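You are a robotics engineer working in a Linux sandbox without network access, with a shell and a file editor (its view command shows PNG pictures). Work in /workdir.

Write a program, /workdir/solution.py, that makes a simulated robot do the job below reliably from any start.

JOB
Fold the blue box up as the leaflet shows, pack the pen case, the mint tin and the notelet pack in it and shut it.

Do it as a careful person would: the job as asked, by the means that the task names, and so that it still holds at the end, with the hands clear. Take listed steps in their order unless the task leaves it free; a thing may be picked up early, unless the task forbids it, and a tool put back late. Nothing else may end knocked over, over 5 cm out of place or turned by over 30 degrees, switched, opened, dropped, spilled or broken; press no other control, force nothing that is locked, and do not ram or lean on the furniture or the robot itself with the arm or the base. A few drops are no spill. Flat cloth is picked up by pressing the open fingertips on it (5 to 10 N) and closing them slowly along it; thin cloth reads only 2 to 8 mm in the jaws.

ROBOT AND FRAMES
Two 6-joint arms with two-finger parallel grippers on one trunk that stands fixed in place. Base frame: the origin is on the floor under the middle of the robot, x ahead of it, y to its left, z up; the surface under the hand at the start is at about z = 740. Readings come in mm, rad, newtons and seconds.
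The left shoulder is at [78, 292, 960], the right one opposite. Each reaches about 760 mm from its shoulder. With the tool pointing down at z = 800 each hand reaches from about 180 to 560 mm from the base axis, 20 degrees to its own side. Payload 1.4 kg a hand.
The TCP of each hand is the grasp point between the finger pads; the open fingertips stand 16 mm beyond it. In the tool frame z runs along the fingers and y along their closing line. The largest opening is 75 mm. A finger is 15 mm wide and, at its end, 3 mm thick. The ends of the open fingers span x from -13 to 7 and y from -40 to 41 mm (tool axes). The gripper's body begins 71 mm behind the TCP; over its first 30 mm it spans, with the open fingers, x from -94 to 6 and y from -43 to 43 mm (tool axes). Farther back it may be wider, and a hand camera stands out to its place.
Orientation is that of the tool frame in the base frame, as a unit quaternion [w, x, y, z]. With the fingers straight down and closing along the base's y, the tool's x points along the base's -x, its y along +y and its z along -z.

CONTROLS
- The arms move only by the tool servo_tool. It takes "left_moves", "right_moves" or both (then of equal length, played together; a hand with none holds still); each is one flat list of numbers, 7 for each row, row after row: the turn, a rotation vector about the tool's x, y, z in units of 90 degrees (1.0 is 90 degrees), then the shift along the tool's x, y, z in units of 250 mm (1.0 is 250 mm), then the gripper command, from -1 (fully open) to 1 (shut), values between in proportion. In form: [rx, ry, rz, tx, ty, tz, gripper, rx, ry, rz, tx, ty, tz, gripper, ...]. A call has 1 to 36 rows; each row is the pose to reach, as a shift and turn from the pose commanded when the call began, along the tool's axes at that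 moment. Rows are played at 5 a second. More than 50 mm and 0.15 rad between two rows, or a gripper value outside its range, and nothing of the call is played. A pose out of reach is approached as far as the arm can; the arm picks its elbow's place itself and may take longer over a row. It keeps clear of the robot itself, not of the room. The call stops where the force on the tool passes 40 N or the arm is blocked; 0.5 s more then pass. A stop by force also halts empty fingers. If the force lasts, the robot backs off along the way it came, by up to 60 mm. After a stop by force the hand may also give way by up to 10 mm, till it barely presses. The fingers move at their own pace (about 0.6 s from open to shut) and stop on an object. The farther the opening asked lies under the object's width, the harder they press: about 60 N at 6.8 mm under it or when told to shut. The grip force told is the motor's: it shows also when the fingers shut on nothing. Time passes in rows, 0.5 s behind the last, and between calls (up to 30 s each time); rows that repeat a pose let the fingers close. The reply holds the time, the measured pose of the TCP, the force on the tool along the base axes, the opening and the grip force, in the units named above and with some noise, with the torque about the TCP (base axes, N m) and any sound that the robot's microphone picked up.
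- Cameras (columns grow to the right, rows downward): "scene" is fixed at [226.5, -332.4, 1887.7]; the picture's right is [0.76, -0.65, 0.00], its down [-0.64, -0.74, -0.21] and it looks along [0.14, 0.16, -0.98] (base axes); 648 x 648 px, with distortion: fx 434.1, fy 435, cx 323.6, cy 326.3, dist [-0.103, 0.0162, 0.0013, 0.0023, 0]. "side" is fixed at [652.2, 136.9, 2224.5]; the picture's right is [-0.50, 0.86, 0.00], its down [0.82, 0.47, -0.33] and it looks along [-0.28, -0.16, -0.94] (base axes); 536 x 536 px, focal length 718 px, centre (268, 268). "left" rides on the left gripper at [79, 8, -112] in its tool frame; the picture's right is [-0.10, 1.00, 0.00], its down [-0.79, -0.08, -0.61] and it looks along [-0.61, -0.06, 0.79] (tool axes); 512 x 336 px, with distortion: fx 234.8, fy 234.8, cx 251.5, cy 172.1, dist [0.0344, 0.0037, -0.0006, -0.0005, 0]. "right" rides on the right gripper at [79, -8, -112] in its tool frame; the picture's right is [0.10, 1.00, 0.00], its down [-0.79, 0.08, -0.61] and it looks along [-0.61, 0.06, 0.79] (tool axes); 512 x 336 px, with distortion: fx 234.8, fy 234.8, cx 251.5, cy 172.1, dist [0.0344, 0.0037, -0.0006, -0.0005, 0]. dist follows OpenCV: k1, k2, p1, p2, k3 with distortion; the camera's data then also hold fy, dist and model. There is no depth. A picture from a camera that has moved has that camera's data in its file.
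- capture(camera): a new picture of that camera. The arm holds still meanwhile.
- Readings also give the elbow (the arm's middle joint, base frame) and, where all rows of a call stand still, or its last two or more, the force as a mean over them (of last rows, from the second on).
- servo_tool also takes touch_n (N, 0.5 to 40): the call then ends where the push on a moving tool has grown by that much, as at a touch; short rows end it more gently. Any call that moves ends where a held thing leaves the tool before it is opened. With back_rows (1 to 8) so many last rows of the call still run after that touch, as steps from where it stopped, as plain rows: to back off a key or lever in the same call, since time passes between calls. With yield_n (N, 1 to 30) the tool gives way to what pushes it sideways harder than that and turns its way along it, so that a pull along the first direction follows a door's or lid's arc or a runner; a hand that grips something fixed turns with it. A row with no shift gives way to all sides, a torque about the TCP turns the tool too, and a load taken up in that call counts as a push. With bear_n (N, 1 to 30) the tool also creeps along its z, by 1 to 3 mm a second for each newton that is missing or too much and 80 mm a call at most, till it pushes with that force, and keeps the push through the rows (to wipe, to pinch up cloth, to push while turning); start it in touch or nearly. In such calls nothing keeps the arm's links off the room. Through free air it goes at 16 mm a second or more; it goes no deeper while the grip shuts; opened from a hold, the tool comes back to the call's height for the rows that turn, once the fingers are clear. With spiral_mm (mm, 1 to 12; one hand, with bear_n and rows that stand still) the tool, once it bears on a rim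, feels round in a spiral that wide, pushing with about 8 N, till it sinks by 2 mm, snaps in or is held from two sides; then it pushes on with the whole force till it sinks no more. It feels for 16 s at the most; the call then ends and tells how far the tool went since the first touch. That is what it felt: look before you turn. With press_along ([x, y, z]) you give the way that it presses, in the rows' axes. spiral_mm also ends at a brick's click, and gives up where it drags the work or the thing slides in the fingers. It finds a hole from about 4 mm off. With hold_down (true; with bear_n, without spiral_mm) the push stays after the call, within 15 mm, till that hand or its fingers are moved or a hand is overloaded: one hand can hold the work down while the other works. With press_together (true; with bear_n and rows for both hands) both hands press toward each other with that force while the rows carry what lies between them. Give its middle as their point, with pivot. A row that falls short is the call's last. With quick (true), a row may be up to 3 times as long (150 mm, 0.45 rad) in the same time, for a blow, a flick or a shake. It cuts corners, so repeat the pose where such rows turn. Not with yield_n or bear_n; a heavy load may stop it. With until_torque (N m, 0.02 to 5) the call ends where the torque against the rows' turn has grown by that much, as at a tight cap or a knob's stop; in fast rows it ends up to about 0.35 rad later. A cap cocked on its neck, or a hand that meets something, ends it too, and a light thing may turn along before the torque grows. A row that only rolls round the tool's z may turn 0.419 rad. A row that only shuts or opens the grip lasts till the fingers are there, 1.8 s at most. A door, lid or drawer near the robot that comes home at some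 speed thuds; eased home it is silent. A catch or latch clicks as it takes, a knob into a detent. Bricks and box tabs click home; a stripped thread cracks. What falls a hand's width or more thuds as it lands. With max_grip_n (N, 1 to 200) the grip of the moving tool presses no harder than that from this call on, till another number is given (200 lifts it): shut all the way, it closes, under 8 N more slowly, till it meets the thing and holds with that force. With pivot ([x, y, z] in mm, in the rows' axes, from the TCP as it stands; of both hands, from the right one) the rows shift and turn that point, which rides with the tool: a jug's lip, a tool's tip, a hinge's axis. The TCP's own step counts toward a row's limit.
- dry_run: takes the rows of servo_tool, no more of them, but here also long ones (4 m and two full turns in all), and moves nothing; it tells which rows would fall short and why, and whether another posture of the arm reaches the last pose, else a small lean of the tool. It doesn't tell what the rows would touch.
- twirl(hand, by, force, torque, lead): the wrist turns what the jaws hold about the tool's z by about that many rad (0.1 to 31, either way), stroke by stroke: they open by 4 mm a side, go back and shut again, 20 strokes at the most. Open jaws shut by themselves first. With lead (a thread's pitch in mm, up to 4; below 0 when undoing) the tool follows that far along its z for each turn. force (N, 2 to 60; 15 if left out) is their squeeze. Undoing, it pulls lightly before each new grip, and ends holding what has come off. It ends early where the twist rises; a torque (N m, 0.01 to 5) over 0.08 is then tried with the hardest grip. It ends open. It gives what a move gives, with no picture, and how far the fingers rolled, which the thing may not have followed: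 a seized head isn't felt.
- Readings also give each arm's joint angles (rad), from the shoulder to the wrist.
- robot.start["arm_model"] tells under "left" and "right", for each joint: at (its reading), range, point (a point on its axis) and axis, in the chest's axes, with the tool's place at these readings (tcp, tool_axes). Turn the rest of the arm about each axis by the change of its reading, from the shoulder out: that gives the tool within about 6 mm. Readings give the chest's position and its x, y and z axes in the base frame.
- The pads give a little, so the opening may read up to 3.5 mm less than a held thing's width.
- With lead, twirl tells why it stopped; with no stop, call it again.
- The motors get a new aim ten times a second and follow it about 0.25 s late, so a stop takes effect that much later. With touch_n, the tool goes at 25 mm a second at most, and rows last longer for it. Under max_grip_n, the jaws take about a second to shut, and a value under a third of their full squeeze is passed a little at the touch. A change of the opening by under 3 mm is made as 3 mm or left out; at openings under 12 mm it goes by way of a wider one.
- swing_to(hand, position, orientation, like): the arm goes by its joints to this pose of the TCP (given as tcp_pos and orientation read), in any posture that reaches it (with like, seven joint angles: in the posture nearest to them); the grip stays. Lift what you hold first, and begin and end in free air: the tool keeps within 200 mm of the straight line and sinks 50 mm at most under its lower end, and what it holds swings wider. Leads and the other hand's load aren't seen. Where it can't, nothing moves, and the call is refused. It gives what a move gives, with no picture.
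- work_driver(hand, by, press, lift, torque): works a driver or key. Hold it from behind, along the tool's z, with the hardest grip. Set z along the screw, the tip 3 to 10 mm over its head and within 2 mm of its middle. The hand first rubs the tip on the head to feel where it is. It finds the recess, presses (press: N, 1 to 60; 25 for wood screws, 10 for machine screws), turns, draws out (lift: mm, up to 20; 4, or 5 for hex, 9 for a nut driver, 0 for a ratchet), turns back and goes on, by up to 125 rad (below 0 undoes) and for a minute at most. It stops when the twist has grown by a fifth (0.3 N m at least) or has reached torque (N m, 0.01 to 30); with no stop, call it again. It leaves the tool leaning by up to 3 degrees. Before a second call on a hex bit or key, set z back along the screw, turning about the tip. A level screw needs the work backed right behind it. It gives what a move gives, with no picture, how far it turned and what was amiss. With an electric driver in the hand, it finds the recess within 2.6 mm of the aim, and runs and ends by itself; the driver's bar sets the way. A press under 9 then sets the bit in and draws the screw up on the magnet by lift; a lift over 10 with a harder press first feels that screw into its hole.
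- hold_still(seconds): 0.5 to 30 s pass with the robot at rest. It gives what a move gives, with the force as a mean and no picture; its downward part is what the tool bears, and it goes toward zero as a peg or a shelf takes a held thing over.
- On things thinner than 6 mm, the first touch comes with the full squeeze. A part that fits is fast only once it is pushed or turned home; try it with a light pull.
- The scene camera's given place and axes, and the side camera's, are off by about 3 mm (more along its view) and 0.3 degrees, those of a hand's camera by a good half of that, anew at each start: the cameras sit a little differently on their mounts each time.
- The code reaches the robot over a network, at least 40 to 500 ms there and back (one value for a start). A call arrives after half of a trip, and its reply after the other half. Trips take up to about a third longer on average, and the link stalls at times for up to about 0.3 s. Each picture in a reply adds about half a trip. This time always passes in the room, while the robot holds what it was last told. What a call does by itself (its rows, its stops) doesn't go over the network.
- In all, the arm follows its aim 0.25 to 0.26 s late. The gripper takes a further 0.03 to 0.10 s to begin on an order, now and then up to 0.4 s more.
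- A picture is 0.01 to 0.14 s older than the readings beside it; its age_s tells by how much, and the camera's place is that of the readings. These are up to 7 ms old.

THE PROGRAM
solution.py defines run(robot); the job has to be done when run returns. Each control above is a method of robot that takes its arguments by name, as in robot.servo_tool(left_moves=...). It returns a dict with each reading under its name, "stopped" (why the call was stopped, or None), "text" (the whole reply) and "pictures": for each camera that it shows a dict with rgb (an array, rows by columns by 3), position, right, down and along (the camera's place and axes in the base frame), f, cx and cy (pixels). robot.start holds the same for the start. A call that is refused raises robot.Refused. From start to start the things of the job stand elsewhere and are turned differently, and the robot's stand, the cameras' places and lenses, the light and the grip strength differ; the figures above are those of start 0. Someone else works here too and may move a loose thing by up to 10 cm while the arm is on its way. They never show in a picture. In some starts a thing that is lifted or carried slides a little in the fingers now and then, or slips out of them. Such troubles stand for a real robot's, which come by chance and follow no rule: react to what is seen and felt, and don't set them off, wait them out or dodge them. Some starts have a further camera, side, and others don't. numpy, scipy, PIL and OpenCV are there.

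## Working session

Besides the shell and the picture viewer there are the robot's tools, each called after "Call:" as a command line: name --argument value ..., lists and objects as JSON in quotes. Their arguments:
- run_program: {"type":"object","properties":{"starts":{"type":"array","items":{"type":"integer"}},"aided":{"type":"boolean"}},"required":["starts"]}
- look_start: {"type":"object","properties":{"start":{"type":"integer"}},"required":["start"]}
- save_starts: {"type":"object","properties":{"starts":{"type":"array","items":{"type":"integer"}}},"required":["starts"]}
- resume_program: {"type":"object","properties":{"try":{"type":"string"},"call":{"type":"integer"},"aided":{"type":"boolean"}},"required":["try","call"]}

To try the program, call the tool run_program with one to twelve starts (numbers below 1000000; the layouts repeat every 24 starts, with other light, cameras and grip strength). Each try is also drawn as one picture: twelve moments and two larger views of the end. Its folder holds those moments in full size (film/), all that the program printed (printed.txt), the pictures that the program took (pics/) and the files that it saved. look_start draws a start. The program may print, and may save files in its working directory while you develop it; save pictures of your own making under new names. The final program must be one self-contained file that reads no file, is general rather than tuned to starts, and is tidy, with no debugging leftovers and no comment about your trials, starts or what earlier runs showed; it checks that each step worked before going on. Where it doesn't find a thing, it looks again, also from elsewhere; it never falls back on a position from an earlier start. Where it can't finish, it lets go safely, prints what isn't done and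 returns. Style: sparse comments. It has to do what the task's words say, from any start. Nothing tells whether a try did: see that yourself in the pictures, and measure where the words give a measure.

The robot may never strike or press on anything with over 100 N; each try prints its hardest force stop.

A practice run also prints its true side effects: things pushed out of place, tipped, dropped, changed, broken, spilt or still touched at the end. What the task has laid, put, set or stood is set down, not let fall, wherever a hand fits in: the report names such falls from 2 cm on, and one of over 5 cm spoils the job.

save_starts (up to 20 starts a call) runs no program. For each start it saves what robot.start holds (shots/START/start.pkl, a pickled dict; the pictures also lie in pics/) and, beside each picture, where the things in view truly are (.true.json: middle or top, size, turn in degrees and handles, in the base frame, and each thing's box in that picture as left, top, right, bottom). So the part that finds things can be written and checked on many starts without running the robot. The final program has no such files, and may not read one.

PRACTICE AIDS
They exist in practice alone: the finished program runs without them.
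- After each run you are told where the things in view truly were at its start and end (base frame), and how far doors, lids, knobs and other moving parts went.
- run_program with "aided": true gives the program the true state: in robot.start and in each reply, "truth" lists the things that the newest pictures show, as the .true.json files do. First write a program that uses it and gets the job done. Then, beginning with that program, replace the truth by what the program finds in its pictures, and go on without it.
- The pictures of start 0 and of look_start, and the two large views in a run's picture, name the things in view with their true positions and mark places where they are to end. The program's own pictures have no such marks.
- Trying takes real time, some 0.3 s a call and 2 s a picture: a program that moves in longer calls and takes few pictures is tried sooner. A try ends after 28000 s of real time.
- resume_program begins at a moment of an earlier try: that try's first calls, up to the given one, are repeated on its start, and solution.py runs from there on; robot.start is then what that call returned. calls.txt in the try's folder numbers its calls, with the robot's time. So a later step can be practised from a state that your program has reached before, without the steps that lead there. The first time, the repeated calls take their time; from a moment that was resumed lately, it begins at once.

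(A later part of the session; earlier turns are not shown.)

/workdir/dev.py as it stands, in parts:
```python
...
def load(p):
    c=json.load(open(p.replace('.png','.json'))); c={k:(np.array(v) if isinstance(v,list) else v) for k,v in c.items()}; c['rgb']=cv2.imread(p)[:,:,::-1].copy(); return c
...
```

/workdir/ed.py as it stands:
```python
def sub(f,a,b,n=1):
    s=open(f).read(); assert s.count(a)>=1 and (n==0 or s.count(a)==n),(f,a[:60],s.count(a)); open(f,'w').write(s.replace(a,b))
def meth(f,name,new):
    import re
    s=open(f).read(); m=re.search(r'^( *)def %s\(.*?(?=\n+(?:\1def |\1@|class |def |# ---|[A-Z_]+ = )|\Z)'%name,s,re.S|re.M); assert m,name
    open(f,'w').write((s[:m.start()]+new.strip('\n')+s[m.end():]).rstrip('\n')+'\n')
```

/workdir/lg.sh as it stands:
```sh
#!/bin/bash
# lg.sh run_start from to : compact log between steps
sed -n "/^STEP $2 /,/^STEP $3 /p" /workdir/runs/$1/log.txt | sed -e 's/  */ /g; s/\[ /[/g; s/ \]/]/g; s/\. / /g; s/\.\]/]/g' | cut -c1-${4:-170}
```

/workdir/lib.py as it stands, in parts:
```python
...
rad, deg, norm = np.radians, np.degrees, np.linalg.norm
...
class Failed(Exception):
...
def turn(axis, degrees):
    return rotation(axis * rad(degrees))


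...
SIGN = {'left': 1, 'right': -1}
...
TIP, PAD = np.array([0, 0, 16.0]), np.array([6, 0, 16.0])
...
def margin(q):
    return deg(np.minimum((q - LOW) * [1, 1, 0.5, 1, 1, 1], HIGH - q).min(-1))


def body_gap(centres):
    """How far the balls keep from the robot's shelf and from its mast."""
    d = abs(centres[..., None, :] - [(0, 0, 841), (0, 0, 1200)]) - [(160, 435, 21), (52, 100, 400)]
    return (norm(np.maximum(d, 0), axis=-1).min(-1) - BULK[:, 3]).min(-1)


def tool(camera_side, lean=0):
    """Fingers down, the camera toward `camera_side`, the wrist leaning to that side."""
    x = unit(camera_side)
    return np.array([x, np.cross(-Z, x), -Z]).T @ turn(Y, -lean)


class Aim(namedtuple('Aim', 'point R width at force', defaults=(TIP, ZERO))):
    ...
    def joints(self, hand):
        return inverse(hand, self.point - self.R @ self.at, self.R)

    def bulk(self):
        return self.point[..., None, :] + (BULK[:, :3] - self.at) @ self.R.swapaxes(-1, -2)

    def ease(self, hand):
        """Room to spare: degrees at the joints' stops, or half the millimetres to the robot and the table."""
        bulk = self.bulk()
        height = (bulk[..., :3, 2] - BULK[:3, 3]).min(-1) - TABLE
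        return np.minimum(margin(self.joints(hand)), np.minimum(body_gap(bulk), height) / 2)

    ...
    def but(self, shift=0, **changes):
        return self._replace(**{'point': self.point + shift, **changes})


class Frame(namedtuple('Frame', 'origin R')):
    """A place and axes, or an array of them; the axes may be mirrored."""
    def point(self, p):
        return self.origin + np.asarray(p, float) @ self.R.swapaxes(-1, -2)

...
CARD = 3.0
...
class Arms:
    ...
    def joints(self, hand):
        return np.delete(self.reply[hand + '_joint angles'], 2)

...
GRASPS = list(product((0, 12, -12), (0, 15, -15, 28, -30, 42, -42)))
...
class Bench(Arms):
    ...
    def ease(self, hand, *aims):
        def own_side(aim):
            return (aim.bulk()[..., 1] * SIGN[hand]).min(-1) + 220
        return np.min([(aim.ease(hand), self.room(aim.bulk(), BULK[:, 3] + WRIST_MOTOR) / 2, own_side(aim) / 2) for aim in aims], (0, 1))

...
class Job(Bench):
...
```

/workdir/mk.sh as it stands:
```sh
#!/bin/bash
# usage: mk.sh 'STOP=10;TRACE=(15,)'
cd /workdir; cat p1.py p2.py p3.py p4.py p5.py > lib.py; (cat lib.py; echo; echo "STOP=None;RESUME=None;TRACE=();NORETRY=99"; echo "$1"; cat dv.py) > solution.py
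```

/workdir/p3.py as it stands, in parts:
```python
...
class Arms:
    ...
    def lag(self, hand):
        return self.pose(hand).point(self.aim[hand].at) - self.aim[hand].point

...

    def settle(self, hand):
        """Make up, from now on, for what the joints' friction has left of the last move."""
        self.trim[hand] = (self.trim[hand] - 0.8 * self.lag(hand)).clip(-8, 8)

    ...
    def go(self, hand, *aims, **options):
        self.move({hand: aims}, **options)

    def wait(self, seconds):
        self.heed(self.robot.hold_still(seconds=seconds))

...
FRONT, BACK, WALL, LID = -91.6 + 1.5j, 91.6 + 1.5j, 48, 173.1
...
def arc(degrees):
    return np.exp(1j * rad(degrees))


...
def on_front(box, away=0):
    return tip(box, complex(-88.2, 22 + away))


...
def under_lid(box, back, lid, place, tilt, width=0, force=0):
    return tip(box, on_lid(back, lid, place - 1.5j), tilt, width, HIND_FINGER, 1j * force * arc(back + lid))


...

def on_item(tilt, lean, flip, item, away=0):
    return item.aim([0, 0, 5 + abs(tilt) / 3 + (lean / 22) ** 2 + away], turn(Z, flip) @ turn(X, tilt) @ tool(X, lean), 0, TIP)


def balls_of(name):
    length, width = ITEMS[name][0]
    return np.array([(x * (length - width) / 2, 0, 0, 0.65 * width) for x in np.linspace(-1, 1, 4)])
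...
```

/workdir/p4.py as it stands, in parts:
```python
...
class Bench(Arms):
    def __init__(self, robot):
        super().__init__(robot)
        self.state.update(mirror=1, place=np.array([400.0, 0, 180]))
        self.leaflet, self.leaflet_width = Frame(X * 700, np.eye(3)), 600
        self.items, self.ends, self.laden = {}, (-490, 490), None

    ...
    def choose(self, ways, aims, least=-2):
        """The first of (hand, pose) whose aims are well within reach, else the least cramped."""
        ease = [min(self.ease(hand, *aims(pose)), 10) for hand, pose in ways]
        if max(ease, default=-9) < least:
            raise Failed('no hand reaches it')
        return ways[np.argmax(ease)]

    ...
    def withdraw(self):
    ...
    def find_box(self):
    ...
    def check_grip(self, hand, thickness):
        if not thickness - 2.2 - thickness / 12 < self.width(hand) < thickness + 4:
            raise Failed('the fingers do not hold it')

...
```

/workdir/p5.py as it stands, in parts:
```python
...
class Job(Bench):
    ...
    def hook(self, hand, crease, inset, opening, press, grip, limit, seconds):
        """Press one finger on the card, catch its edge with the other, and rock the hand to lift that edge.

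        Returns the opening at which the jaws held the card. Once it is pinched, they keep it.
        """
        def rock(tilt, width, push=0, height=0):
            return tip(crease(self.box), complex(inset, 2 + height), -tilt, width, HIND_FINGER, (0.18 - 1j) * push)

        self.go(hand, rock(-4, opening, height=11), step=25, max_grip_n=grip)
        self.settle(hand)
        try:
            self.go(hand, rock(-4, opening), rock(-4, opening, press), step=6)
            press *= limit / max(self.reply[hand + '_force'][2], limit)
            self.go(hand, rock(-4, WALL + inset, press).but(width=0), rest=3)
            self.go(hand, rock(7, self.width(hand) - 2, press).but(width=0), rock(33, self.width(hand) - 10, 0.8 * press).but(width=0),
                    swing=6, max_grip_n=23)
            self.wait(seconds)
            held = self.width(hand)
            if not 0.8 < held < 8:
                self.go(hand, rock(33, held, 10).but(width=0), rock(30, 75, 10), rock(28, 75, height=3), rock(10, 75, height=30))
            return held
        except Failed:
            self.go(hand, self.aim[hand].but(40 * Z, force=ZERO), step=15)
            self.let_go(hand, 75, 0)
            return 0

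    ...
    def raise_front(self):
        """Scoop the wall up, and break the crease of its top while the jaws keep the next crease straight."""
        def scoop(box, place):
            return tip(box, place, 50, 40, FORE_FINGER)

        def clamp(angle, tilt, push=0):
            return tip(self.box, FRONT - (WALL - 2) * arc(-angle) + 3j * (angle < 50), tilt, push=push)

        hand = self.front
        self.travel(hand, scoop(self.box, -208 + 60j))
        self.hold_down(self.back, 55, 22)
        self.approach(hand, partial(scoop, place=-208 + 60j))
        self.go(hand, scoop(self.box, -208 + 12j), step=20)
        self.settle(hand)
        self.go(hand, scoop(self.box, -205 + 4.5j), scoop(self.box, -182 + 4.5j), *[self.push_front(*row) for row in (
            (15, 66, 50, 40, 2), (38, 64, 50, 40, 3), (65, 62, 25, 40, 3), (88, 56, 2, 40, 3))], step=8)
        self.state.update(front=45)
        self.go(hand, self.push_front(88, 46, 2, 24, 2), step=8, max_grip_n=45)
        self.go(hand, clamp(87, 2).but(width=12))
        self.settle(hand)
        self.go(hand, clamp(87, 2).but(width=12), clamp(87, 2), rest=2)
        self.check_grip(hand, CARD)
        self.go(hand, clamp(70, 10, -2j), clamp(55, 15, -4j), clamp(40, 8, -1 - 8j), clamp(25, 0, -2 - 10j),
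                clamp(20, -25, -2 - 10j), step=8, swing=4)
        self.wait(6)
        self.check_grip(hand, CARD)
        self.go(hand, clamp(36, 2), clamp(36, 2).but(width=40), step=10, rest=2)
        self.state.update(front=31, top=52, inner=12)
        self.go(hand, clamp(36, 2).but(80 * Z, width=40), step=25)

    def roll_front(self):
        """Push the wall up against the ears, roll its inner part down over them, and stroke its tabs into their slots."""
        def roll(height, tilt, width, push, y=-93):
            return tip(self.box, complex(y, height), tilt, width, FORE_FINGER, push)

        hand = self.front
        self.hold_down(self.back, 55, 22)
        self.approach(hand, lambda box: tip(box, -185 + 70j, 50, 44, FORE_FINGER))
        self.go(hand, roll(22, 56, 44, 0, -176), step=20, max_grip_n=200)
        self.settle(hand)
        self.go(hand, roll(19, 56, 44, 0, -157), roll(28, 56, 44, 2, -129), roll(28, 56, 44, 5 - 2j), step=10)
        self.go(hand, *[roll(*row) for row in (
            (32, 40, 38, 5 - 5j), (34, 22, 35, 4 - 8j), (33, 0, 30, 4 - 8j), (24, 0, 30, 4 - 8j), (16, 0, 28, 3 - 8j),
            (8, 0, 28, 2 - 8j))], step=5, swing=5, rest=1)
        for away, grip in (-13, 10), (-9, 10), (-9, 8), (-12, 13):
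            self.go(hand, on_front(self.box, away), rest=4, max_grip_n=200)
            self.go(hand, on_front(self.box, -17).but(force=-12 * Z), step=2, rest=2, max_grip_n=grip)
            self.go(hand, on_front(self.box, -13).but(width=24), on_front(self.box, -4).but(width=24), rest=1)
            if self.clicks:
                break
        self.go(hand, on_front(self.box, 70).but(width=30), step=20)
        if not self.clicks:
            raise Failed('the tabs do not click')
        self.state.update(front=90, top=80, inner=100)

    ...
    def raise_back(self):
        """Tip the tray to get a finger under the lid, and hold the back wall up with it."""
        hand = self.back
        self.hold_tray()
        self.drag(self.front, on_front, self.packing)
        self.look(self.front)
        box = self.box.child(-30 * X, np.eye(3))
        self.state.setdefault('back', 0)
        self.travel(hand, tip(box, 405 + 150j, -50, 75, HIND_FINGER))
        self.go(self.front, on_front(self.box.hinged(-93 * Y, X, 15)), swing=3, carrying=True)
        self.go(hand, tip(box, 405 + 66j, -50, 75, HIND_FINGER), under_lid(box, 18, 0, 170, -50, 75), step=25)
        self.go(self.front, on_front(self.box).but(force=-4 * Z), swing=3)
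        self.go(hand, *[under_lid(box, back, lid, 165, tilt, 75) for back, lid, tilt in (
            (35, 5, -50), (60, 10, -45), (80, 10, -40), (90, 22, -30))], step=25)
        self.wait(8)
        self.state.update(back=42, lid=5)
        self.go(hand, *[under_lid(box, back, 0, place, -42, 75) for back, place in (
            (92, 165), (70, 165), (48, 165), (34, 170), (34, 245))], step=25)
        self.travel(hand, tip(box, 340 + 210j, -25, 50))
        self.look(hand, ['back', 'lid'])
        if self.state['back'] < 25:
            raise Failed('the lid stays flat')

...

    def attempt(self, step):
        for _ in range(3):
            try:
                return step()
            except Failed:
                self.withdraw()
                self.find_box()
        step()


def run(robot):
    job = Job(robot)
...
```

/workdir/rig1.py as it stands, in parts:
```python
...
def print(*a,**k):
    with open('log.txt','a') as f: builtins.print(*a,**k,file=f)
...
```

```bash
cd /workdir && for s in 23 7; do echo "=== $s"; ./lg.sh 061_start$s 12 14 150 | head -42; done
```

```text
=== 23
STEP 12 fold the front wall up call 321 t 489 real 883
 look 0.98 325 [398.2 21.6 177.4] err [-6.7 -3.1 -0.3]
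 327 hold_down r at [13 58.8 13.7] lag [-3.9 0.5 2.7] F [1 1 1] w 0.0 11
 328 hold_down r at [20.6 62.3 -2.3] lag [3.8 4 -5.3] F [0 0 21] w 0.0 12
 look 0.91 331 [398 21.6 177.4] err [-5 -3.1 -0.6]
 333 raise_front l at [11.5 -206.2 13.7] lag [-1.3 -1.5 1.7] F [1 -1 2] w 40.0 0
 334 raise_front l at [12.5 -87.1 63] lag [-1.5 4.7 5.6] F [1 -4 4] w 40.2 1
 335 raise_front l at [11.5 -88.8 58] lag [-2.5 2.7 10.6] F [-2 0 6] w 24.6 1
 336 raise_front l at [11.1 -96.8 54.2] lag [-2.8 -6 6.8] F [0 0 3] w 11.8 1
 337 raise_front l at [13.4 -91.7 45.1] lag [-0.6 -0.9 -2.3] F [-2 -1 1] w 2.5 50
 338 raise_front l at [12.4 -93.8 43.3] lag [-1.1 37.8 23] F [5 2 26] w 3.1 53
 true 342 [398.4 21.6 177.2] front=91 top=18 inner=2 e+-=93 e--=94
 343 raise_front l at [16.9 -119.5 28.7] lag [2.6 6.1 -2.8] F [-1 0 2] w 39.8 0
 344 raise_front l at [19.2 -120.9 101.4] lag [4.9 4.6 -10.2] F [2 -1 -1] w 39.8 0
STEP 13 fold the inner wall down call 344 t 527 real 945
 look 0.76 347 [398.4 21.8 177.1] err [-7.3 -1.5 0.2] front=51(30) top=7(51) inner=10 s+=85(89) e+-=89 e--=88
 349 roll_front l at [18.2 -173.5 23.8] lag [0.5 0.6 1.8] F [4 2 2] w 42.8 0
 350 roll_front l at [19 -95.3 25.3] lag [1.6 -4.3 -2.7] F [-2 -9 -1] w 42.5 0
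 !! 351 ['stopped in row 18 (left hand): the held thing left the tool; the commanded pose is now the measured one']
 352 roll_front l at [16.5 -81 25.9] lag [-0.9 10 17.9] F [5 -3 18] w 27.5 6
 353 roll_front l at [15.4 -82.4 31.1] lag [-2 3.9 22.1] F [2 -2 15] w 14.5 47
 354 roll_front l at [15.9 -81.8 30] lag [-1.5 4.4 25] F [6 -4 27] w 15.7 12
 355 roll_front l at [14.2 -81 17] lag [-3.2 5.2 -1] F [0 0 0] w 25.2 7
 356 roll_front l at [14.7 -80.6 17.6] lag [-2.7 5.7 4.6] F [1 -4 3] w 22.5 52
 357 roll_front l at [15 -80.9 16.1] lag [-2.4 5.4 11.1] F [3 -5 18] w 23.7 13
 358 roll_front l at [15 -80.5 14.3] lag [-2.4 5.8 -3.7] F [-1 0 0] w 26.9 5
 359 roll_front l at [15.2 -78.5 14.5] lag [-2.2 7.8 1.5] F [0 -1 1] w 23.2 51
 360 roll_front l at [15.9 -80.1 13.2] lag [-1.5 6.2 8.2] F [0 -1 17] w 24.3 11
 361 roll_front l at [14.5 -79.1 15.2] lag [-2.9 7.1 -2.8] F [0 -1 -2] w 23.0 46
 362 roll_front l at [15.2 -79.5 14.8] lag [-2.2 6.8 4.8] F [1 -3 2] w 22.7 45
 363 roll_front l at [16.2 -80.3 12.9] lag [-1.2 6 7.9] F [0 -2 17] w 23.4 15
 364 roll_front l at [16.2 -79.7 12.5] lag [-1.2 6.5 -5.5] F [2 -2 -2] w 25.8 11
 !! 365 ['stopped in row 3 (right hand): the force on the tool passed its limit at 40 N (the readings are from after the stop); the commanded pose is 
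FAILED 365 stopped in row 3 (right hand): the force on the tool passed its limit at 40 N (the readings are from after the stop); the commanded pose is
 true 368 [400.6 18 176.4] front=81 top=109 inner=36 s+=68 e+-=163 s-=69 e--=163
 373 rise r at [26.3 77.1 126] lag [6.8 2.4 -10.8] F [0 0 -1] w 24.0 0
 look 0.96 379 [401.3 14.6 176.6] err [-9.3 -1.9 0.6] front=58 top=77(51) inner=25(11) s+=69(89) e+-=109(88)
 look 0.96 383 [401.4 14.6 176.6] err [-6.1 -3 -0.2] top=77(51) inner=25(11) s+=69(89) e+-=109(88) s-=70(56) e--=108(88)
 385 hold_down r at [15.6 56.8 13.1] lag [-0.5 -1.6 2.1] F [1 1 2] w 0.0 10
 386 hold_down r at [19.5 61.5 -1.7] lag [3.3 3.2 -4.7] F [0 0 19] w 0.0 10
 look 0.84 390 [401.4 14.6 176.6] err [-9.7 -1.4 0.6] top=77(51) inner=25(11) s+=69(89) e+-=109(88) s-=70(56) e--=108(88)
 392 roll_front l at [20.9 -174.6 23.2] lag [-0.5 -0.7 1.2] F [-1 0 1] w 44.6 0
=== 7
STEP 12 fold the front wall up call 320 t 515 real 941
 look 0.96 324 [380.4 1.8 176.5] err [0.6 -0.1 -0.1]
 326 hold_down r at [8.1 54.9 14] lag [-1.5 -0.2 3] F [2 1 2] w 0.0 35
 327 hold_down r at [12.1 61.3 -0.8] lag [2.5 6.2 -3.8] F [1 0 22] w 0.0 34
 look 0.89 330 [380.4 1.8 176.5] err [1.3 -0.9 -0.1]
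 332 raise_front l at [6.1 -208.1 14.7] lag [-2.2 -0.9 2.7] F [1 0 1] w 39.4 0
 !! 333 ['stopped in row 6 (left hand): the force on the tool passed its limit at 40 N (the readings are from after the stop); the commanded pose is n
FAILED 333 stopped in row 6 (left hand): the force on the tool passed its limit at 40 N (the readings are from after the stop); the commanded pose is 
 true 336 [380.6 2.8 176.5]
 341 rise r at [15.6 77.6 129.1] lag [4 3.3 -8.3] F [1 0 0] w 24.1 0
 look 0.97 347 [381.3 -0.7 176.6] err [0.9 -1.5 -0.1]
 look 0.95 353 [381.4 -0.8 176.5] err [1.5 -1.4 -0.4]
 355 hold_down r at [7.8 55.4 13.4] lag [-1 -0.8 2.4] F [0 0 3] w 0.0 34
 356 hold_down r at [13.8 59.6 -1.2] lag [5 3.4 -4.2] F [0 1 21] w 0.0 34
 look 0.91 359 [381.4 -0.8 176.5] err [1.1 -1.4 -0.1]
 361 raise_front l at [6.5 -208.5 13.8] lag [-1.9 -1.8 1.8] F [2 -1 2] w 39.8 0
 362 raise_front l at [9.8 -89.6 61.3] lag [1.1 4.1 3.8] F [6 -7 3] w 40.1 1
 363 raise_front l at [8 -89.3 58.8] lag [-0.6 4.1 11.4] F [-3 1 7] w 24.1 0
 364 raise_front l at [9.3 -98.7 52.6] lag [0.7 -6.1 5.2] F [1 -1 2] w 12.2 1
 365 raise_front l at [9.2 -92.8 47.2] lag [0.6 -0.1 -0.3] F [2 -2 2] w 2.4 59
 366 raise_front l at [8.4 -93.6 46] lag [-0.2 39.9 25.7] F [4 4 26] w 2.7 60
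 true 370 [381.4 -0.8 176.5] front=90 top=18 inner=1 e+-=91 e--=91
 371 raise_front l at [9.3 -119.7 32] lag [0.5 7.8 0.5] F [2 -1 2] w 39.8 0
 372 raise_front l at [11.3 -120.9 101.7] lag [2.6 6.6 -9.9] F [1 -1 -2] w 39.8 0
STEP 13 fold the inner wall down call 372 t 599 real 1068
 look 0.80 375 [381.6 -0.8 176.5] err [0.7 -0.5 -0] front=51(29) top=7(51) inner=9 e+-=89 e--=87
 377 roll_front l at [9.5 -175.1 22.5] lag [0.4 0.5 0.5] F [1 0 2] w 42.8 0
 378 roll_front l at [9.5 -98.4 26.4] lag [0.3 -5.8 -1.6] F [0 -7 2] w 42.5 0
 379 roll_front l at [7.3 -80.7 27.6] lag [-1.9 11.9 19.6] F [3 -4 18] w 28.2 5
 380 roll_front l at [6.4 -84.1 32.6] lag [-2.8 3.6 23.6] F [3 -2 14] w 12.9 53
 381 roll_front l at [8.3 -84.4 31] lag [-0.9 3.4 26] F [2 -2 28] w 14.6 14
 382 roll_front l at [4.8 -83.2 21.8] lag [-4.4 4.6 3.8] F [-2 0 0] w 23.1 8
 383 roll_front l at [5.3 -83 21.3] lag [-3.9 4.8 8.3] F [0 -4 5] w 20.1 55
 384 roll_front l at [5.1 -83.2 20.9] lag [-4.1 4.6 15.9] F [2 -3 21] w 21.4 14
 385 roll_front l at [5.4 -82.8 17.6] lag [-3.9 5 -0.4] F [0 -1 -1] w 25.2 7
 386 roll_front l at [4.9 -81.7 21.4] lag [-4.3 6 8.4] F [0 -4 4] w 21.8 59
 387 roll_front l at [5.7 -82.8 17.4] lag [-3.5 5 12.4] F [1 -2 18] w 24.1 9
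 388 roll_front l at [6.5 -83.5 15.5] lag [-2.7 4.2 -2.5] F [-2 -1 1] w 26.5 21
 389 roll_front l at [6.4 -80.1 16.5] lag [-2.8 7.7 6.5] F [1 -3 4] w 21.1 55
 390 roll_front l at [6.9 -81.2 15.7] lag [-2.3 6.6 10.7] F [1 -2 18] w 22.1 17
 391 roll_front l at [6 -82.8 15.2] lag [-3.2 5 -2.8] F [2 -1 -3] w 25.2 8
 392 roll_front l at [9.9 -89.3 86.8] lag [0.7 -1.6 -5.2] F [0 -1 -1] w 30.9 0
```

```bash
cd /workdir && for d in runs/056_start* runs/061_start* runs/060_start*; do n=${d#runs/}; echo "$n $(./lg.sh $n 12 13 200 | grep -E 'raise_front|true' | awk '/raise_front/{k++} {print}' | sed -n '4,12p' | grep -E ' w [0-9]\.|true' | sed 's/raise_front//; s/lag.*F/F/; s/true [0-9]* \[[^]]*\]//' | head -3 | tr '\n' '|' | cut -c1-210)"; done
```

```text
056_start0  399  l at [10.1 -100.6 52.4] F [-2 -1 4] w 2.2 60| 400  l at [12.4 -137.3 8] F [1 -3 4] w 2.2 60|  front=3 top=94 inner=18|
056_start1  385  l at [12.4 -93.9 51.7] F [0 -1 4] w 2.2 49| 386  l at [13.1 -132.6 10.8] F [3 -2 5] w 2.2 50|  front=6 top=57 inner=51|
056_start12  392  l at [-4.7 -84.6 55.4] F [0 -2 5] w 2.3 55| 393  l at [-4 -126 8.2] F [0 -1 4] w 2.3 55|  top=91 inner=24|
056_start15  404  l at [-0.8 -95.6 50.7] F [-1 -1 2] w 2.2 53| 405  l at [-0.9 -132.6 16.7] F [-3 0 8] w 2.6 53|  front=15 top=92|
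056_start19 
056_start2  381  l at [13.9 -107.9 51.5] F [0 -1 3] w 2.4 56| 382  l at [17.2 -144.2 12.7] F [3 -3 7] w 2.4 55|  front=10 top=95 inner=10|
056_start20  400  l at [8.3 -101.7 49] F [-2 -1 3] w 2.3 53| 401  l at [10.6 -138.5 9.1] F [3 -3 5] w 2.7 52|  front=8 top=89 inner=19|
056_start3  384  l at [1.2 -106.2 52.6] F [0 -2 4] w 2.2 51| 385  l at [4 -142.9 10.1] F [3 -4 5] w 2.2 50|  front=5 top=64 inner=46|
056_start4  361  l at [26.4 -99.1 51] F [1 -2 2] w 2.3 50| 362  l at [28.8 -135.2 9.5] F [1 -3 5] w 2.5 51|  front=6 top=94|
056_start6  340  l at [11.3 -107.5 51.1] F [1 -2 2] w 2.3 48| 341  l at [14.6 -145.8 7.7] F [2 -4 5] w 2.5 49|  front=6 top=94 inner=17|
056_start8  452  l at [12.8 -97.4 47.2] F [0 -2 2] w 2.4 55| 453  l at [13.3 -132.3 17.1] F [1 -2 9] w 2.4 55|  front=20 top=86|
056_start9  401  r at [15.7 -108.6 52.7] F [0 -1 4] w 2.2 53| 402  r at [17.9 -144.8 8.5] F [0 -1 5] w 2.5 54|  front=2 top=86 inner=27|
061_start10 
061_start11  360  l at [10.1 -97.9 48] F [-1 -2 4] w 2.4 52| 361  l at [10.8 -135.4 17] F [1 -3 11] w 2.4 53|  front=19 top=87 inner=10|
061_start13  362  l at [8.3 -102 47.7] F [-2 -2 3] w 2.6 44| 363  l at [9.1 -139.8 16.4] F [2 -4 10] w 2.7 45|  front=16 top=99 inner=1 s-=87|
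061_start14  370  l at [8.3 -100.2 50.5] F [-1 -2 5] w 2.3 51| 371  l at [10.2 -139 10.3] F [0 -4 6] w 2.3 51|  front=9 top=98 inner=11|
061_start16  345  r at [4.9 -99.8 49.4] F [0 -2 5] w 2.6 50| 346  r at [5.5 -133.7 18.5] F [1 -5 11] w 2.9 50|  front=19 top=84 inner=15|
061_start17  377  l at [9 -96 46.9] F [-1 -1 3] w 2.4 50| 378  l at [9.3 -96.6 43.5] F [5 4 27] w 3.0 51|  front=90 top=17 inner=2 e--=90|
061_start18  358  l at [8.7 -101.1 48.3] F [-1 -2 3] w 2.4 50| 359  l at [9.5 -138.6 14.8] F [-3 0 8] w 2.4 50|  front=14 top=92 inner=9|
061_start21  378  l at [13.2 -98.5 47.1] F [-2 -2 3] w 2.3 56| 379  l at [15 -134.2 18.4] F [-1 -3 11] w 2.3 56|  front=22 top=84 inner=10|
061_start22  355  l at [3.6 -95.1 47] F [1 -3 2] w 2.5 41| 356  l at [4.5 -133.9 14.3] F [0 -3 8] w 2.4 41|  front=14 top=96 inner=6|
061_start23  337  l at [13.4 -91.7 45.1] F [-2 -1 1] w 2.5 50| 338  l at [12.4 -93.8 43.3] F [5 2 26] w 3.1 53|  front=91 top=18 inner=2 e+-=93 e--=94|
061_start5  347  l at [8.7 -99.2 46.5] F [0 -1 4] w 2.3 60| 348  l at [9.9 -138.3 11.4] F [2 -4 8] w 2.3 59|  front=10 top=104 inner=2|
061_start7  365  l at [9.2 -92.8 47.2] F [2 -2 2] w 2.4 59| 366  l at [8.4 -93.6 46] F [4 4 26] w 2.7 60|  front=90 top=18 inner=1 e+-=91 e--=91|
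060_start8 
```

```bash
cd /workdir && for s in 16 22 5; do echo "=== $s"; ./lg.sh 061_start$s 13 14 130 | head -14; done; for d in runs/056_start* runs/061_start*; do n=${d#runs/}; echo -n "$n:$(./lg.sh $n 11 12 200 | grep look | grep -o 'inner=[0-9]*' | tail -1) "; done
```

```text
=== 16
STEP 13 fold the inner wall down call 352 t 555 real 979
 look 0.89 355 [392.8 3.8 177.6] err [3.3 0.5 0.1] front=30 top=48 inner=16(12)
 357 roll_front r at [6.6 -176.2 24.6] lag [-0.3 0.4 2.6] F [-1 -1 1] w 42.5 0
 358 roll_front r at [9.8 -92.6 29.3] lag [2.9 1 1.3] F [0 -5 3] w 42.7 0
 !! 359 ['stopped in row 14 (right hand): the held thing left the tool; the commanded pose is now the measured one']
 !! 360 ['stopped in row 9 (right hand): the held thing left the tool; the commanded pose is now the measured one']
 361 roll_front r at [10.8 -91.1 9.6] lag [3.9 2.5 1.6] F [0 -1 6] w 27.5 2
 362 roll_front r at [9.9 -88.1 10.4] lag [3.1 0.7 1.4] F [-1 0 1] w 8.4 49
 363 roll_front r at [11.1 -88.6 8.6] lag [4.3 0.2 3.6] F [1 0 12] w 9.1 13
 !! 364 ['stopped in row 2 (right hand): the force on the tool passed its limit at 40 N (the readings are from after the stop); th
FAILED 364 stopped in row 2 (right hand): the force on the tool passed its limit at 40 N (the readings are from after the stop); t
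 true 367 [392.8 6.2 177.6] front=90 top=77 inner=102 s+=89
 look 0.86 377 [394 0.3 177.6] err [1.7 -1.1 0.5] top=78(52) inner=101(12)
 look 0.86 381 [393.8 0.4 177.7] err [2.1 0 -0.3] top=78(52) inner=101(12)
=== 22
STEP 13 fold the inner wall down call 362 t 521 real 953
 look 0.91 365 [372.8 16.2 177] err [6.1 -0 -0] front=27 top=55(51) inner=7(11)
 367 roll_front l at [4 -177 22.4] lag [0.2 -0.7 0.4] F [0 0 2] w 43.5 0
 368 roll_front l at [5.6 -93.2 27.3] lag [1.8 0.1 -0.7] F [-3 -5 0] w 43.7 1
 !! 369 ['stopped in row 14 (left hand): the held thing left the tool; the commanded pose is now the measured one']
 !! 370 ['stopped in row 10 (left hand): the held thing left the tool; the commanded pose is now the measured one']
 371 roll_front l at [6.7 -89.1 4.2] lag [2.8 4.2 -3.8] F [0 -1 4] w 28.1 3
 372 roll_front l at [5.8 -86 5.3] lag [2 2.5 -3.7] F [-1 0 -2] w 8.4 53
 373 roll_front l at [5.6 -87 5.2] lag [1.8 1.5 0.2] F [0 0 12] w 9.0 14
 !! 374 ['stopped in row 2 (left hand): the force on the tool passed its limit at 40 N (the readings are from after the stop); the
FAILED 374 stopped in row 2 (left hand): the force on the tool passed its limit at 40 N (the readings are from after the stop); th
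 true 377 [373 16.2 177] front=90 top=77 inner=102 s+=89
 382 rise r at [10.4 79.1 127.2] lag [6.2 3.4 -8.2] F [0 0 -2] w 24.0 0
 look 0.96 388 [373.6 13.3 177.2] err [6.3 -2.6 -0.4] front=90(78) top=78(51) inner=100(11)
=== 5
STEP 13 fold the inner wall down call 354 t 574 real 1044
 look 0.96 357 [386 8.4 176.2] err [3 3.6 -0] front=23(29) top=60(51) inner=6(11)
 359 roll_front l at [6.9 -179.3 23.1] lag [-0.2 0.5 1.1] F [-2 0 0] w 43.2 0
 360 roll_front l at [8.9 -98.1 27.1] lag [1.7 -1.3 -0.9] F [0 -5 0] w 43.4 1
 !! 361 ['stopped in row 14 (left hand): the held thing left the tool; the commanded pose is now the measured one']
 362 roll_front l at [11.5 -93 8.7] lag [4.3 3.8 0.7] F [1 -3 8] w 26.6 3
 363 roll_front l at [9.6 -89.4 10.2] lag [2.5 2.5 1.2] F [0 1 2] w 8.5 59
 !! 364 ['heard: click, click']
 364 roll_front l at [11.4 -89.3 7.5] lag [4.2 2.7 2.5] F [-1 0 15] w 9.2 12
 365 roll_front l at [10.3 -90.7 14.2] lag [3.1 1.3 -3.8] F [-3 2 -1] w 23.8 0
 366 roll_front l at [8.9 -91.7 88.3] lag [1.7 0.3 -3.7] F [0 0 -1] w 29.9 0
STEP 14 lock the front wall call 366 t 595 real 1081
056_start0:inner=14 056_start1:inner=14 056_start12: 056_start15: 056_start19: 056_start2:inner=12 056_start20:inner=16 056_start3:inner=19 056_start4:inner=14 056_start6:inner=13 056_start8:inner=12 056_start9:inner=14 061_start10: 061_start11:inner=15 061_start13: 061_start14:inner=13 061_start16:inner=20 061_start17:inner=15 061_start18:inner=18 061_start21: 061_start22: 061_start23: 061_start5: 061_start7: 
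```

```bash
cd /workdir && ./lg.sh 061_start10 1 6 220 | head -24; ./lg.sh 061_start21 15 16 200 | head -24; cat ed.py
```

```text
STEP 1 find the things call 37 t 66 real 94
 item 38 pen case scene 0 [268.8 -433.8] 0.0 e 86.5 true [312.0, -443.0, 750.0] 175.0 0
 item 39 pen case side 0 [343 -447.5] 174.3 e 60.9 true [312.0, -443.0, 750.0] 175.0 0
 item 40 pen case right 0 [314.5 -441.3] 175.8 e 3.8 true [312.0, -443.0, 750.0] 175.0 0
 item 41 mint tin scene 0 [448.1 461.2] 109.7 e 14.3 true [451.0, 451.0, 750.0] 110.0 0
 item 42 mint tin side 0 [448.8 446.4] 110.6 e 2.2 true [451.0, 451.0, 750.0] 110.0 0
 item 43 notelet pack scene 0 [198.2 67.1] 14.0 e 29.5 true [189.0, 62.0, 749.0] 16.0 0
 item 44 notelet pack side 0 [186.1 58.1] 14.0 e 4.7 true [189.0, 62.0, 749.0] 16.0 0
 plan [390 10 176] [430 110 158] edge 182.5 leaflet [580 -122.3] 262.7
STEP 2 set the pen case aside call 44 t 66 real 114
STEP 3 set the mint tin aside call 44 t 66 real 114
STEP 4 set the notelet pack aside call 44 t 66 real 114
 !! 45 ["left hand out of reach, approached as far as the arm can: row 12 (row 12: the arm would meet the robot's body; short by 24.0 mm and 0.07 rad)"]
FAILED 45 the arm fell short ['make_room', 'pick', 'inspect', 'travel', 'go', 'move', 'move']
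 true 47 [388.4 163.4 182.1]
 look 0.97 57 [388.3 163.4 182.1] err [1.4 -2.5 -0.3]
 item 58 notelet pack scene 0 [197.6 67] 16.7 e 27.7 true [189.0, 62.0, 749.0] 16.0 0
 item 59 notelet pack side 0 [185.4 57.8] 14.7 e 3.5 true [189.0, 62.0, 749.0] 16.0 0
 !! 60 ["left hand out of reach, approached as far as the arm can: row 12 (row 12: the arm would meet the robot's body; short by 21.0 mm and 0.052 rad)"]
FAILED 60 the arm fell short ['make_room', 'pick', 'inspect', 'travel', 'go', 'move', 'move']
 true 62 [388.4 163.4 182.1]
 look 0.97 72 [388.3 163.4 182.1] err [1.4 -2.6 -0.3]
 item 73 notelet pack scene 0 [197.6 66.9] 17.1 e 27.5 true [189.0, 62.0, 749.0] 16.0 0
 item 74 notelet pack side 0 [185.4 58.1] 15.9 e 3.8 true [189.0, 62.0, 749.0] 16.0 0
STEP 15 fold the back wall up call 410 t 624 real 1124
 look 0.89 413 [383 2.4 175.6] err [-5 2.4 0.4] top=88 inner=91
 415 straddle l at [16.1 -88.6 32.9] lag [0.3 1.6 2.9] F [3 -1 1] w 36.0 0
 416 straddle l at [15.2 -90.2 21.9] lag [-0.6 -0.1 -0.1] F [2 -2 2] w 36.0 0
 417 pinch l at [15.7 -91.1 21] lag [-0.1 -0.9 -1] F [-1 1 2] w 8.6 56
 418 hold_tray l at [16.5 -89.5 20.3] lag [0.7 0.7 -1.7] F [-1 1 5] w 8.6 56
 419 drag l at [17 -191.5 21.1] lag [-1 3.5 -0.9] F [-1 3 2] w 8.6 57
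 look 0.87 421 [395.6 103.6 179.7] err [-5.2 1.1 0.2]
 424 raise_back l at [14.3 -97.5 21.4] lag [-1.2 -2.4 -1.1] F [-3 2 1] w 8.6 56
 425 raise_back r at [-16.4 300 67] lag [-0.5 1.8 -0.4] F [-4 1 -1] w 75.1 0
 426 raise_back l at [15.2 -91.5 20.9] lag [-0.4 -2.2 -1.1] F [0 -3 7] w 8.6 57
 !! 427 ['right hand out of reach, approached as far as the arm can: row 15 (row 15: the arm would meet the other arm; short by 12.0 mm and 0.017 rad)']
FAILED 427 the arm fell short ['raise_back', 'go', 'move', 'move']
 true 429 [397.3 106.9 180] lid=14
 look 0.96 439 [391.4 223.4 182.1] err [-5.8 3.2 0.3] back=32
 look 0.96 442 [391.4 223.4 182.1] err [-7.3 0.9 0.2] lid=-1
 444 straddle l at [15.9 -90.2 31.8] lag [-1.8 -0.8 1.8] F [0 0 2] w 35.8 0
 445 straddle l at [19.4 -90.1 21.6] lag [1.8 -0.8 -0.4] F [-1 0 2] w 35.8 0
 446 pinch l at [18.3 -90.1 21.5] lag [0.7 -0.7 -0.5] F [0 0 1] w 8.6 56
 447 hold_tray l at [19.3 -89.6 20.6] lag [1.7 -0.3 -1.4] F [-1 0 8] w 8.6 56
 448 drag l at [14.3 23.5 21.4] lag [2 -1.2 -0.6] F [2 -2 0] w 8.6 57
 look 0.86 450 [396.4 109.6 179.7] err [-6.1 0.9 0.2] inner=94
 453 raise_back l at [15.8 -95 21.9] lag [-0.6 -0.1 -0.6] F [-1 1 0] w 8.6 56
 454 raise_back r at [-13.9 299.5 66.7] lag [0.7 1 -0.8] F [-5 1 -2] w 75.1 0
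def sub(f,a,b,n=1):
    s=open(f).read(); assert s.count(a)>=1 and (n==0 or s.count(a)==n),(f,a[:60],s.count(a)); open(f,'w').write(s.replace(a,b))
def meth(f,name,new):
    import re
    s=open(f).read(); m=re.search(r'^( *)def %s\(.*?(?=\n+(?:\1def |\1@|class |def |# ---|[A-Z_]+ = )|\Z)'%name,s,re.S|re.M); assert m,name
    open(f,'w').write((s[:m.start()]+new.strip('\n')+s[m.end():]).rstrip('\n')+'\n')
```

```bash
cd /workdir && cat > q5.py <<'E'
import pickle,numpy as np
from lib import *
np.set_printoptions(precision=1,suppress=True,linewidth=200)
n,d=pickle.load(open('runs/061_start10/states.pkl','rb'))[4]
j=Job.__new__(Job); j.__dict__.update(pickle.loads(d)); j.items={k:Frame(*v) for k,v in j.items.items()}; j.leaflet=Frame(*j.leaflet)
item=j.items['notelet pack']
r=[]
for skew, grasp, hand, flip in product((0, 25, -25), GRASPS, SIGN, (0, 180)):
    pose=partial(on_item,*grasp,flip+skew)
    over=pose(item,70); ins=over.but(over.R[:,0]*[20,20,0])
    r.append((float(j.ease(hand,pose(item),over)),skew,grasp,hand,flip,[float(body_gap(a.bulk()).round()) for a in (pose(item),over,ins)],float(margin(over.joints(hand)).round()), over.R[:,0],over.R[:,2]))
for x in sorted(r,key=lambda x:-x[0])[:10]: print(x)
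print([x for x in r if x[0]>=10][:1]); print(j.state['arm','left'])
E
python3 q5.py; for d in runs/056_start* runs/061_start*; do n=${d#runs/}; echo -n "$n:$(./lg.sh $n 13 14 200 | awk '/click/{print k; exit} / w [89]\.[0-9] [456][0-9]/{k++; printf "%s ", $7}') | "; done
```

```text
(8.544497616616013, 0, (-12, -42), 'left', 180, [47.0, 17.0, 3.0], 15.0, array([-0.7, -0.3,  0.7]), array([-0.7, -0. , -0.7]))
(8.541915490230053, -25, (12, -42), 'left', 180, [46.0, 17.0, 3.0], 14.0, array([-0.7,  0.3,  0.7]), array([-0.7, -0. , -0.7]))
(8.306830199154817, -25, (0, -42), 'left', 180, [40.0, 17.0, 2.0], 9.0, array([-0.7,  0.1,  0.7]), array([-0.7,  0.1, -0.7]))
(8.306830199154817, -25, (0, -42), 'right', 180, [40.0, 17.0, 2.0], 16.0, array([-0.7,  0.1,  0.7]), array([-0.7,  0.1, -0.7]))
(8.244707077757198, 0, (0, -42), 'left', 180, [40.0, 16.0, 2.0], 24.0, array([-0.7, -0.2,  0.7]), array([-0.6, -0.2, -0.7]))
(8.07174490807958, -25, (-12, -42), 'right', 180, [36.0, 16.0, 1.0], 28.0, array([-0.8,  0. ,  0.7]), array([-0.6,  0.3, -0.7]))
(7.987946393153436, 25, (-12, -42), 'left', 180, [40.0, 16.0, 6.0], 32.0, array([-0.5, -0.6,  0.7]), array([-0.6, -0.3, -0.7]))
(7.944916538898383, 0, (12, -42), 'left', 180, [34.0, 16.0, 1.0], 32.0, array([-0.8, -0. ,  0.7]), array([-0.6, -0.3, -0.7]))
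(7.281422311033722, 0, (-12, -30), 'left', 180, [24.0, 15.0, -2.0], 21.0, array([-0.8, -0.3,  0.5]), array([-0.5,  0.1, -0.8]))
(7.281422311033722, 0, (-12, -30), 'right', 180, [24.0, 15.0, -2.0], 16.0, array([-0.8, -0.3,  0.5]), array([-0.5,  0.1, -0.8]))
[]
[ 0.2  0.1 -0.2  1.   0.7  2.1  7.8  4.   2.4]
056_start0:8.5] 1 | 056_start1:13.8] 12.3] 15] 3 | 056_start12:10.8] 1 | 056_start15:6.9] 13.6] 2 | 056_start19: | 056_start2:11.1] 13.5] 2 | 056_start20:15.7] 1 | 056_start3:8.5] 12.5] 2 | 056_start4:12.6] 1 | 056_start6:10.5] 1 | 056_start8:9.4] 1 | 056_start9:9.4] 1 | 061_start10: | 061_start11:4.8] 11.9] 2 | 061_start13:9.3] 1 | 061_start14:12.4] 1 | 061_start16:10.4] 1 | 061_start17: | 061_start18:9.5] 1 | 061_start21:8.7] 1 | 061_start22:5.3] 1 | 061_start23: | 061_start5:10.2] 1 | 061_start7: | 
```

```bash
cd /workdir && cat > e1.py <<'E'
from ed import *
meth('p3.py','on_item','''
def on_item(tilt, lean, flip, item, away=0):
    """Well above the item, the fingers keep off the robot's shelf."""
    aim = item.aim([0, 0, 5 + abs(tilt) / 3 + (lean / 22) ** 2 + away], turn(Z, flip) @ turn(X, tilt) @ tool(X, lean), 0, TIP)
    return aim.but((235 - aim.point[..., :1]).clip(0) * X * (away > 40))
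''')
sub('p4.py',"self.items, self.ends, self.laden = {}, (-490, 490), None","self.items, self.ends, self.laden, self.ample = {}, (-490, 490), None, 10")
sub('p4.py',"*aims(pose)), 10) for","*aims(pose)), self.ample) for")
meth('p5.py','attempt','''
    def attempt(self, step):
        """After a failure, let go, look anew and ask for more room to spare."""
        for self.ample in 10, 10, 16:
            try:
                return step()
            except Failed:
                self.withdraw()
                self.find_box()
        step()
''')
sub('p5.py',"""        self.settle(hand)
        self.go(hand, clamp(87, 2).but(width=12), clamp(87, 2), rest=2)
        self.check_grip(hand, CARD)
        self.go(hand, clamp(70, 10, -2j), clamp(55, 15, -4j), clamp(40, 8, -1 - 8j), clamp(25, 0, -2 - 10j),
                clamp(20, -25, -2 - 10j), step=8, swing=4)
        self.wait(6)
        self.check_grip(hand, CARD)
""","""        self.settle(hand, Z)
        self.go(hand, clamp(84, 2).but(width=12), clamp(84, 2), rest=2)
        self.check_grip(hand, CARD)
        self.go(hand, clamp(70, 14, -1), clamp(55, 18, -1 - 3j), clamp(40, 8, -1 - 8j), clamp(25, 0, -2 - 10j),
                clamp(20, -25, -2 - 10j), step=8, swing=4)
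        if norm(self.lag(hand)) > 30:
            raise Failed('its top does not bend')
        self.wait(6)
        self.check_grip(hand, CARD)
""")
sub('p5.py',"FRONT - (WALL - 2) * arc(-angle)","FRONT - (WALL - 1.5) * arc(-angle)")
sub('p5.py',"self.go(hand, clamp(87, 2).but(width=12))\n","self.go(hand, clamp(84, 2).but(width=12))\n")
sub('p3.py','def settle(self, hand):','def settle(self, hand, axes=1):')
sub('p3.py','0.8 * self.lag(hand)).clip(-8, 8)','0.8 * self.lag(hand)).clip(-8, 8) * axes')
sub('p5.py',"""            self.go(hand, on_front(self.box, away), rest=4, max_grip_n=200)
            self.go(hand, on_front(self.box, -17).but(force=-12 * Z), step=2, rest=2, max_grip_n=grip)
            self.go(hand, on_front(self.box, -13).but(width=24), on_front(self.box, -4).but(width=24), rest=1)
""","""            self.go(hand, on_front(self.box, away), rest=4, max_grip_n=200)
            self.go(hand, on_front(self.box, -17).but(force=-12 * Z), step=2, rest=2, max_grip_n=grip)
            self.go(hand, on_front(self.box, -13))
            self.go(hand, on_front(self.box, -10).but(width=18), on_front(self.box, -4).but(width=24), step=2, rest=1)
""")
sub('p5.py',"""            (8, 0, 28, 2 - 8j))], step=5, swing=5, rest=1)
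        for away, grip in (-13, 10),""","""            (8, 0, 28, 2 - 8j))], step=5, swing=5, rest=1)
        if self.lag(hand)[2] > 14:
            raise Failed('it does not roll over')
        for away, grip in (-11, 10),""")
sub('p5.py',"under_lid(box, back, lid, 165, tilt, 75)","under_lid(box, back, lid, 165, tilt, 48)")
sub('p5.py',"under_lid(box, back, 0, place, -42, 75)","under_lid(box, back, 0, place, -42, 48)")
E
python3 e1.py; for d in runs/056_start* runs/061_start*; do n=${d#runs/}; echo -n "$n:$(./lg.sh $n 13 14 200 | grep roll_front | grep -v FAILED | sed -n 3p | grep -o 'lag[^F]*') "; done; ./lg.sh 061_start23 13 14 130 | sed -n '28,50p'
```

```text
056_start0:lag [2.2 4.3 -0]  056_start1:lag [5.3 5.7 -4.7]  056_start12:lag [5.1 0.8 0.6]  056_start15:lag [4.5 1.9 -3.3]  056_start19: 056_start2:lag [2.9 5.3 0.4]  056_start20:lag [1.8 2.7 7.1]  056_start3:lag [1.9 4.9 -2.4]  056_start4:lag [1.5 3.5 -0.7]  056_start6:lag [3.1 2.5 -0.4]  056_start8:lag [4 2.2 -1.3]  056_start9:lag [1.4 6.1 -0.8]  061_start10: 061_start11:lag [5.4 2.1 -4.8]  061_start13:lag [3.1 1.8 -0.6]  061_start14:lag [2.3 1.6 0.3]  061_start16:lag [3.9 2.5 1.6]  061_start17:lag [-1.2 11.2 17.9]  061_start18:lag [5.6 4.1 -1.2]  061_start21:lag [4.2 1.9 -0.4]  061_start22:lag [2.8 4.2 -3.8]  061_start23:lag [-0.9 10 17.9]  061_start5:lag [4.3 3.8 0.7]  061_start7:lag [-1.9 11.9 19.6]   392 roll_front l at [20.9 -174.6 23.2] lag [-0.5 -0.7 1.2] F [-1 0 1] w 44.6 0
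 393 roll_front l at [23.7 -91.3 23.8] lag [3.1 -0.4 -4.2] F [0 -5 0] w 44.5 1
 394 roll_front l at [24.1 -86.8 47.5] lag [3.5 4.1 39.5] F [4 -6 30] w 29.4 0
 395 roll_front l at [18.2 -78 50.9] lag [-2.3 8.1 41.9] F [4 -2 24] w 0.0 36
 396 roll_front l at [21.8 -79.6 45.2] lag [1.3 6.5 40.2] F [7 -2 33] w 0.0 36
 397 roll_front l at [15.3 -68.5 50.9] lag [-5.2 17.5 32.9] F [4 1 17] w 24.0 0
 398 roll_front l at [14.7 -77.7 50.4] lag [-5.8 8.3 37.4] F [5 -2 19] w 0.0 41
 399 roll_front l at [18.7 -79.8 44.3] lag [-1.8 6.2 39.3] F [6 -3 34] w 0.0 40
 400 roll_front l at [14 -68.6 51] lag [-6.6 17.5 33] F [6 -1 17] w 24.3 0
 401 roll_front l at [12.7 -78.5 50.3] lag [-7.8 7.5 37.3] F [5 -1 20] w 0.0 38
 402 roll_front l at [15.6 -80.2 44.9] lag [-4.9 5.8 39.9] F [6 -2 34] w 0.0 38
 403 roll_front l at [8.3 -68.8 51.2] lag [-12.2 17.2 33.2] F [3 -1 16] w 23.6 0
 404 roll_front l at [8.9 -78 49.4] lag [-11.6 8.1 39.4] F [6 -1 21] w 0.0 41
 405 roll_front l at [11.1 -79.6 44.2] lag [-9.4 6.5 39.2] F [6 -3 33] w 0.0 41
 406 roll_front l at [6.8 -69.1 50.6] lag [-13.7 17 32.6] F [4 0 16] w 23.9 0
 407 roll_front l at [22 -86.5 88.3] lag [1.4 -0.5 -3.7] F [1 -1 -2] w 29.9 0
FAILED 407 the tabs do not click ['roll_front']
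 true 410 [402.2 13.2 176.2] front=62 top=82 inner=12 s+=86 e+-=100 s-=87 e--=100
 look 0.98 420 [403.1 10.7 176.2] err [-9.5 -3.6 0.6] top=82(51) e+-=100(88)
 look 0.95 423 [403.2 10.6 176.2] err [-10.1 -2.9 0.7] top=82(52) e+-=100(88) s-=87(80) e--=100(88)
 425 hold_down r at [16.4 59.2 14.8] lag [-2.9 0.5 3.8] F [0 0 2] w 0.0 10
 426 hold_down r at [21.7 63.8 -2.1] lag [2.4 5.2 -5.1] F [0 -2 17] w 0.0 10
 look 0.88 429 [403 10.6 176.2] err [-9.5 -2.5 0.7] top=82(52) e+-=100(88) s-=87(80) e--=100(88)
```

```bash
cd /workdir && ./mk.sh '' && time python3 mock.py 10 21 8 >/dev/null 2>&1; cut -c1-200 /tmp/mock/log.txt | grep -v "^   look" | tail -40
```

```text
========= 10
  plan [390  10 176] [430 110 158] edge 182.5 leaflet [ 579.8 -122.9] 262.2
  put pen case right (0, 0) [ 320. -460.]
  put notelet pack left (0, -30) [260. 420.]
  put pen case right (0, 0) [ 390. -149.]
  put mint tin left (0, 28) [432. -79.]
  put notelet pack left (0, 15) [348. -79.]
END ok 317 t 712 real 12
========= 21
  plan [390  10 176] [440 110 154] edge 212.5 leaflet [ 629.7 -138.8] 249.1
  put pen case right (0, 0) [ 480. -400.]
  put mint tin left (12, 0) [560. 320.]
  put pen case right (0, 15) [390.  65.]
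  put mint tin left (0, 15) [432. 135.]
  put notelet pack left (0, 0) [348. 135.]
END ok 316 t 705 real 12
========= 8
  plan [380   0 188] [390 100 162] edge 165.0 leaflet [549.1 -30.3] 233.5
  put mint tin left (0, 0) [500. 300.]
  LOW 3 ['put', 'travel', 'go'] 0.9 28.1 left
  put notelet pack left (0, 0) [300. 320.]
  tight 16 4.0 right [1, -18]
  LOW 16 ['crease', 'straddle', 'go'] -0.7 13.7 right
  put pen case right (0, 15) [390.  65.]
  put mint tin left (0, 0) [432. 135.]
  put notelet pack left (0, 0) [348. 135.]
END ok 315 t 710 real 12
real	0m38.784s
user	0m38.721s
sys	0m0.245s
```

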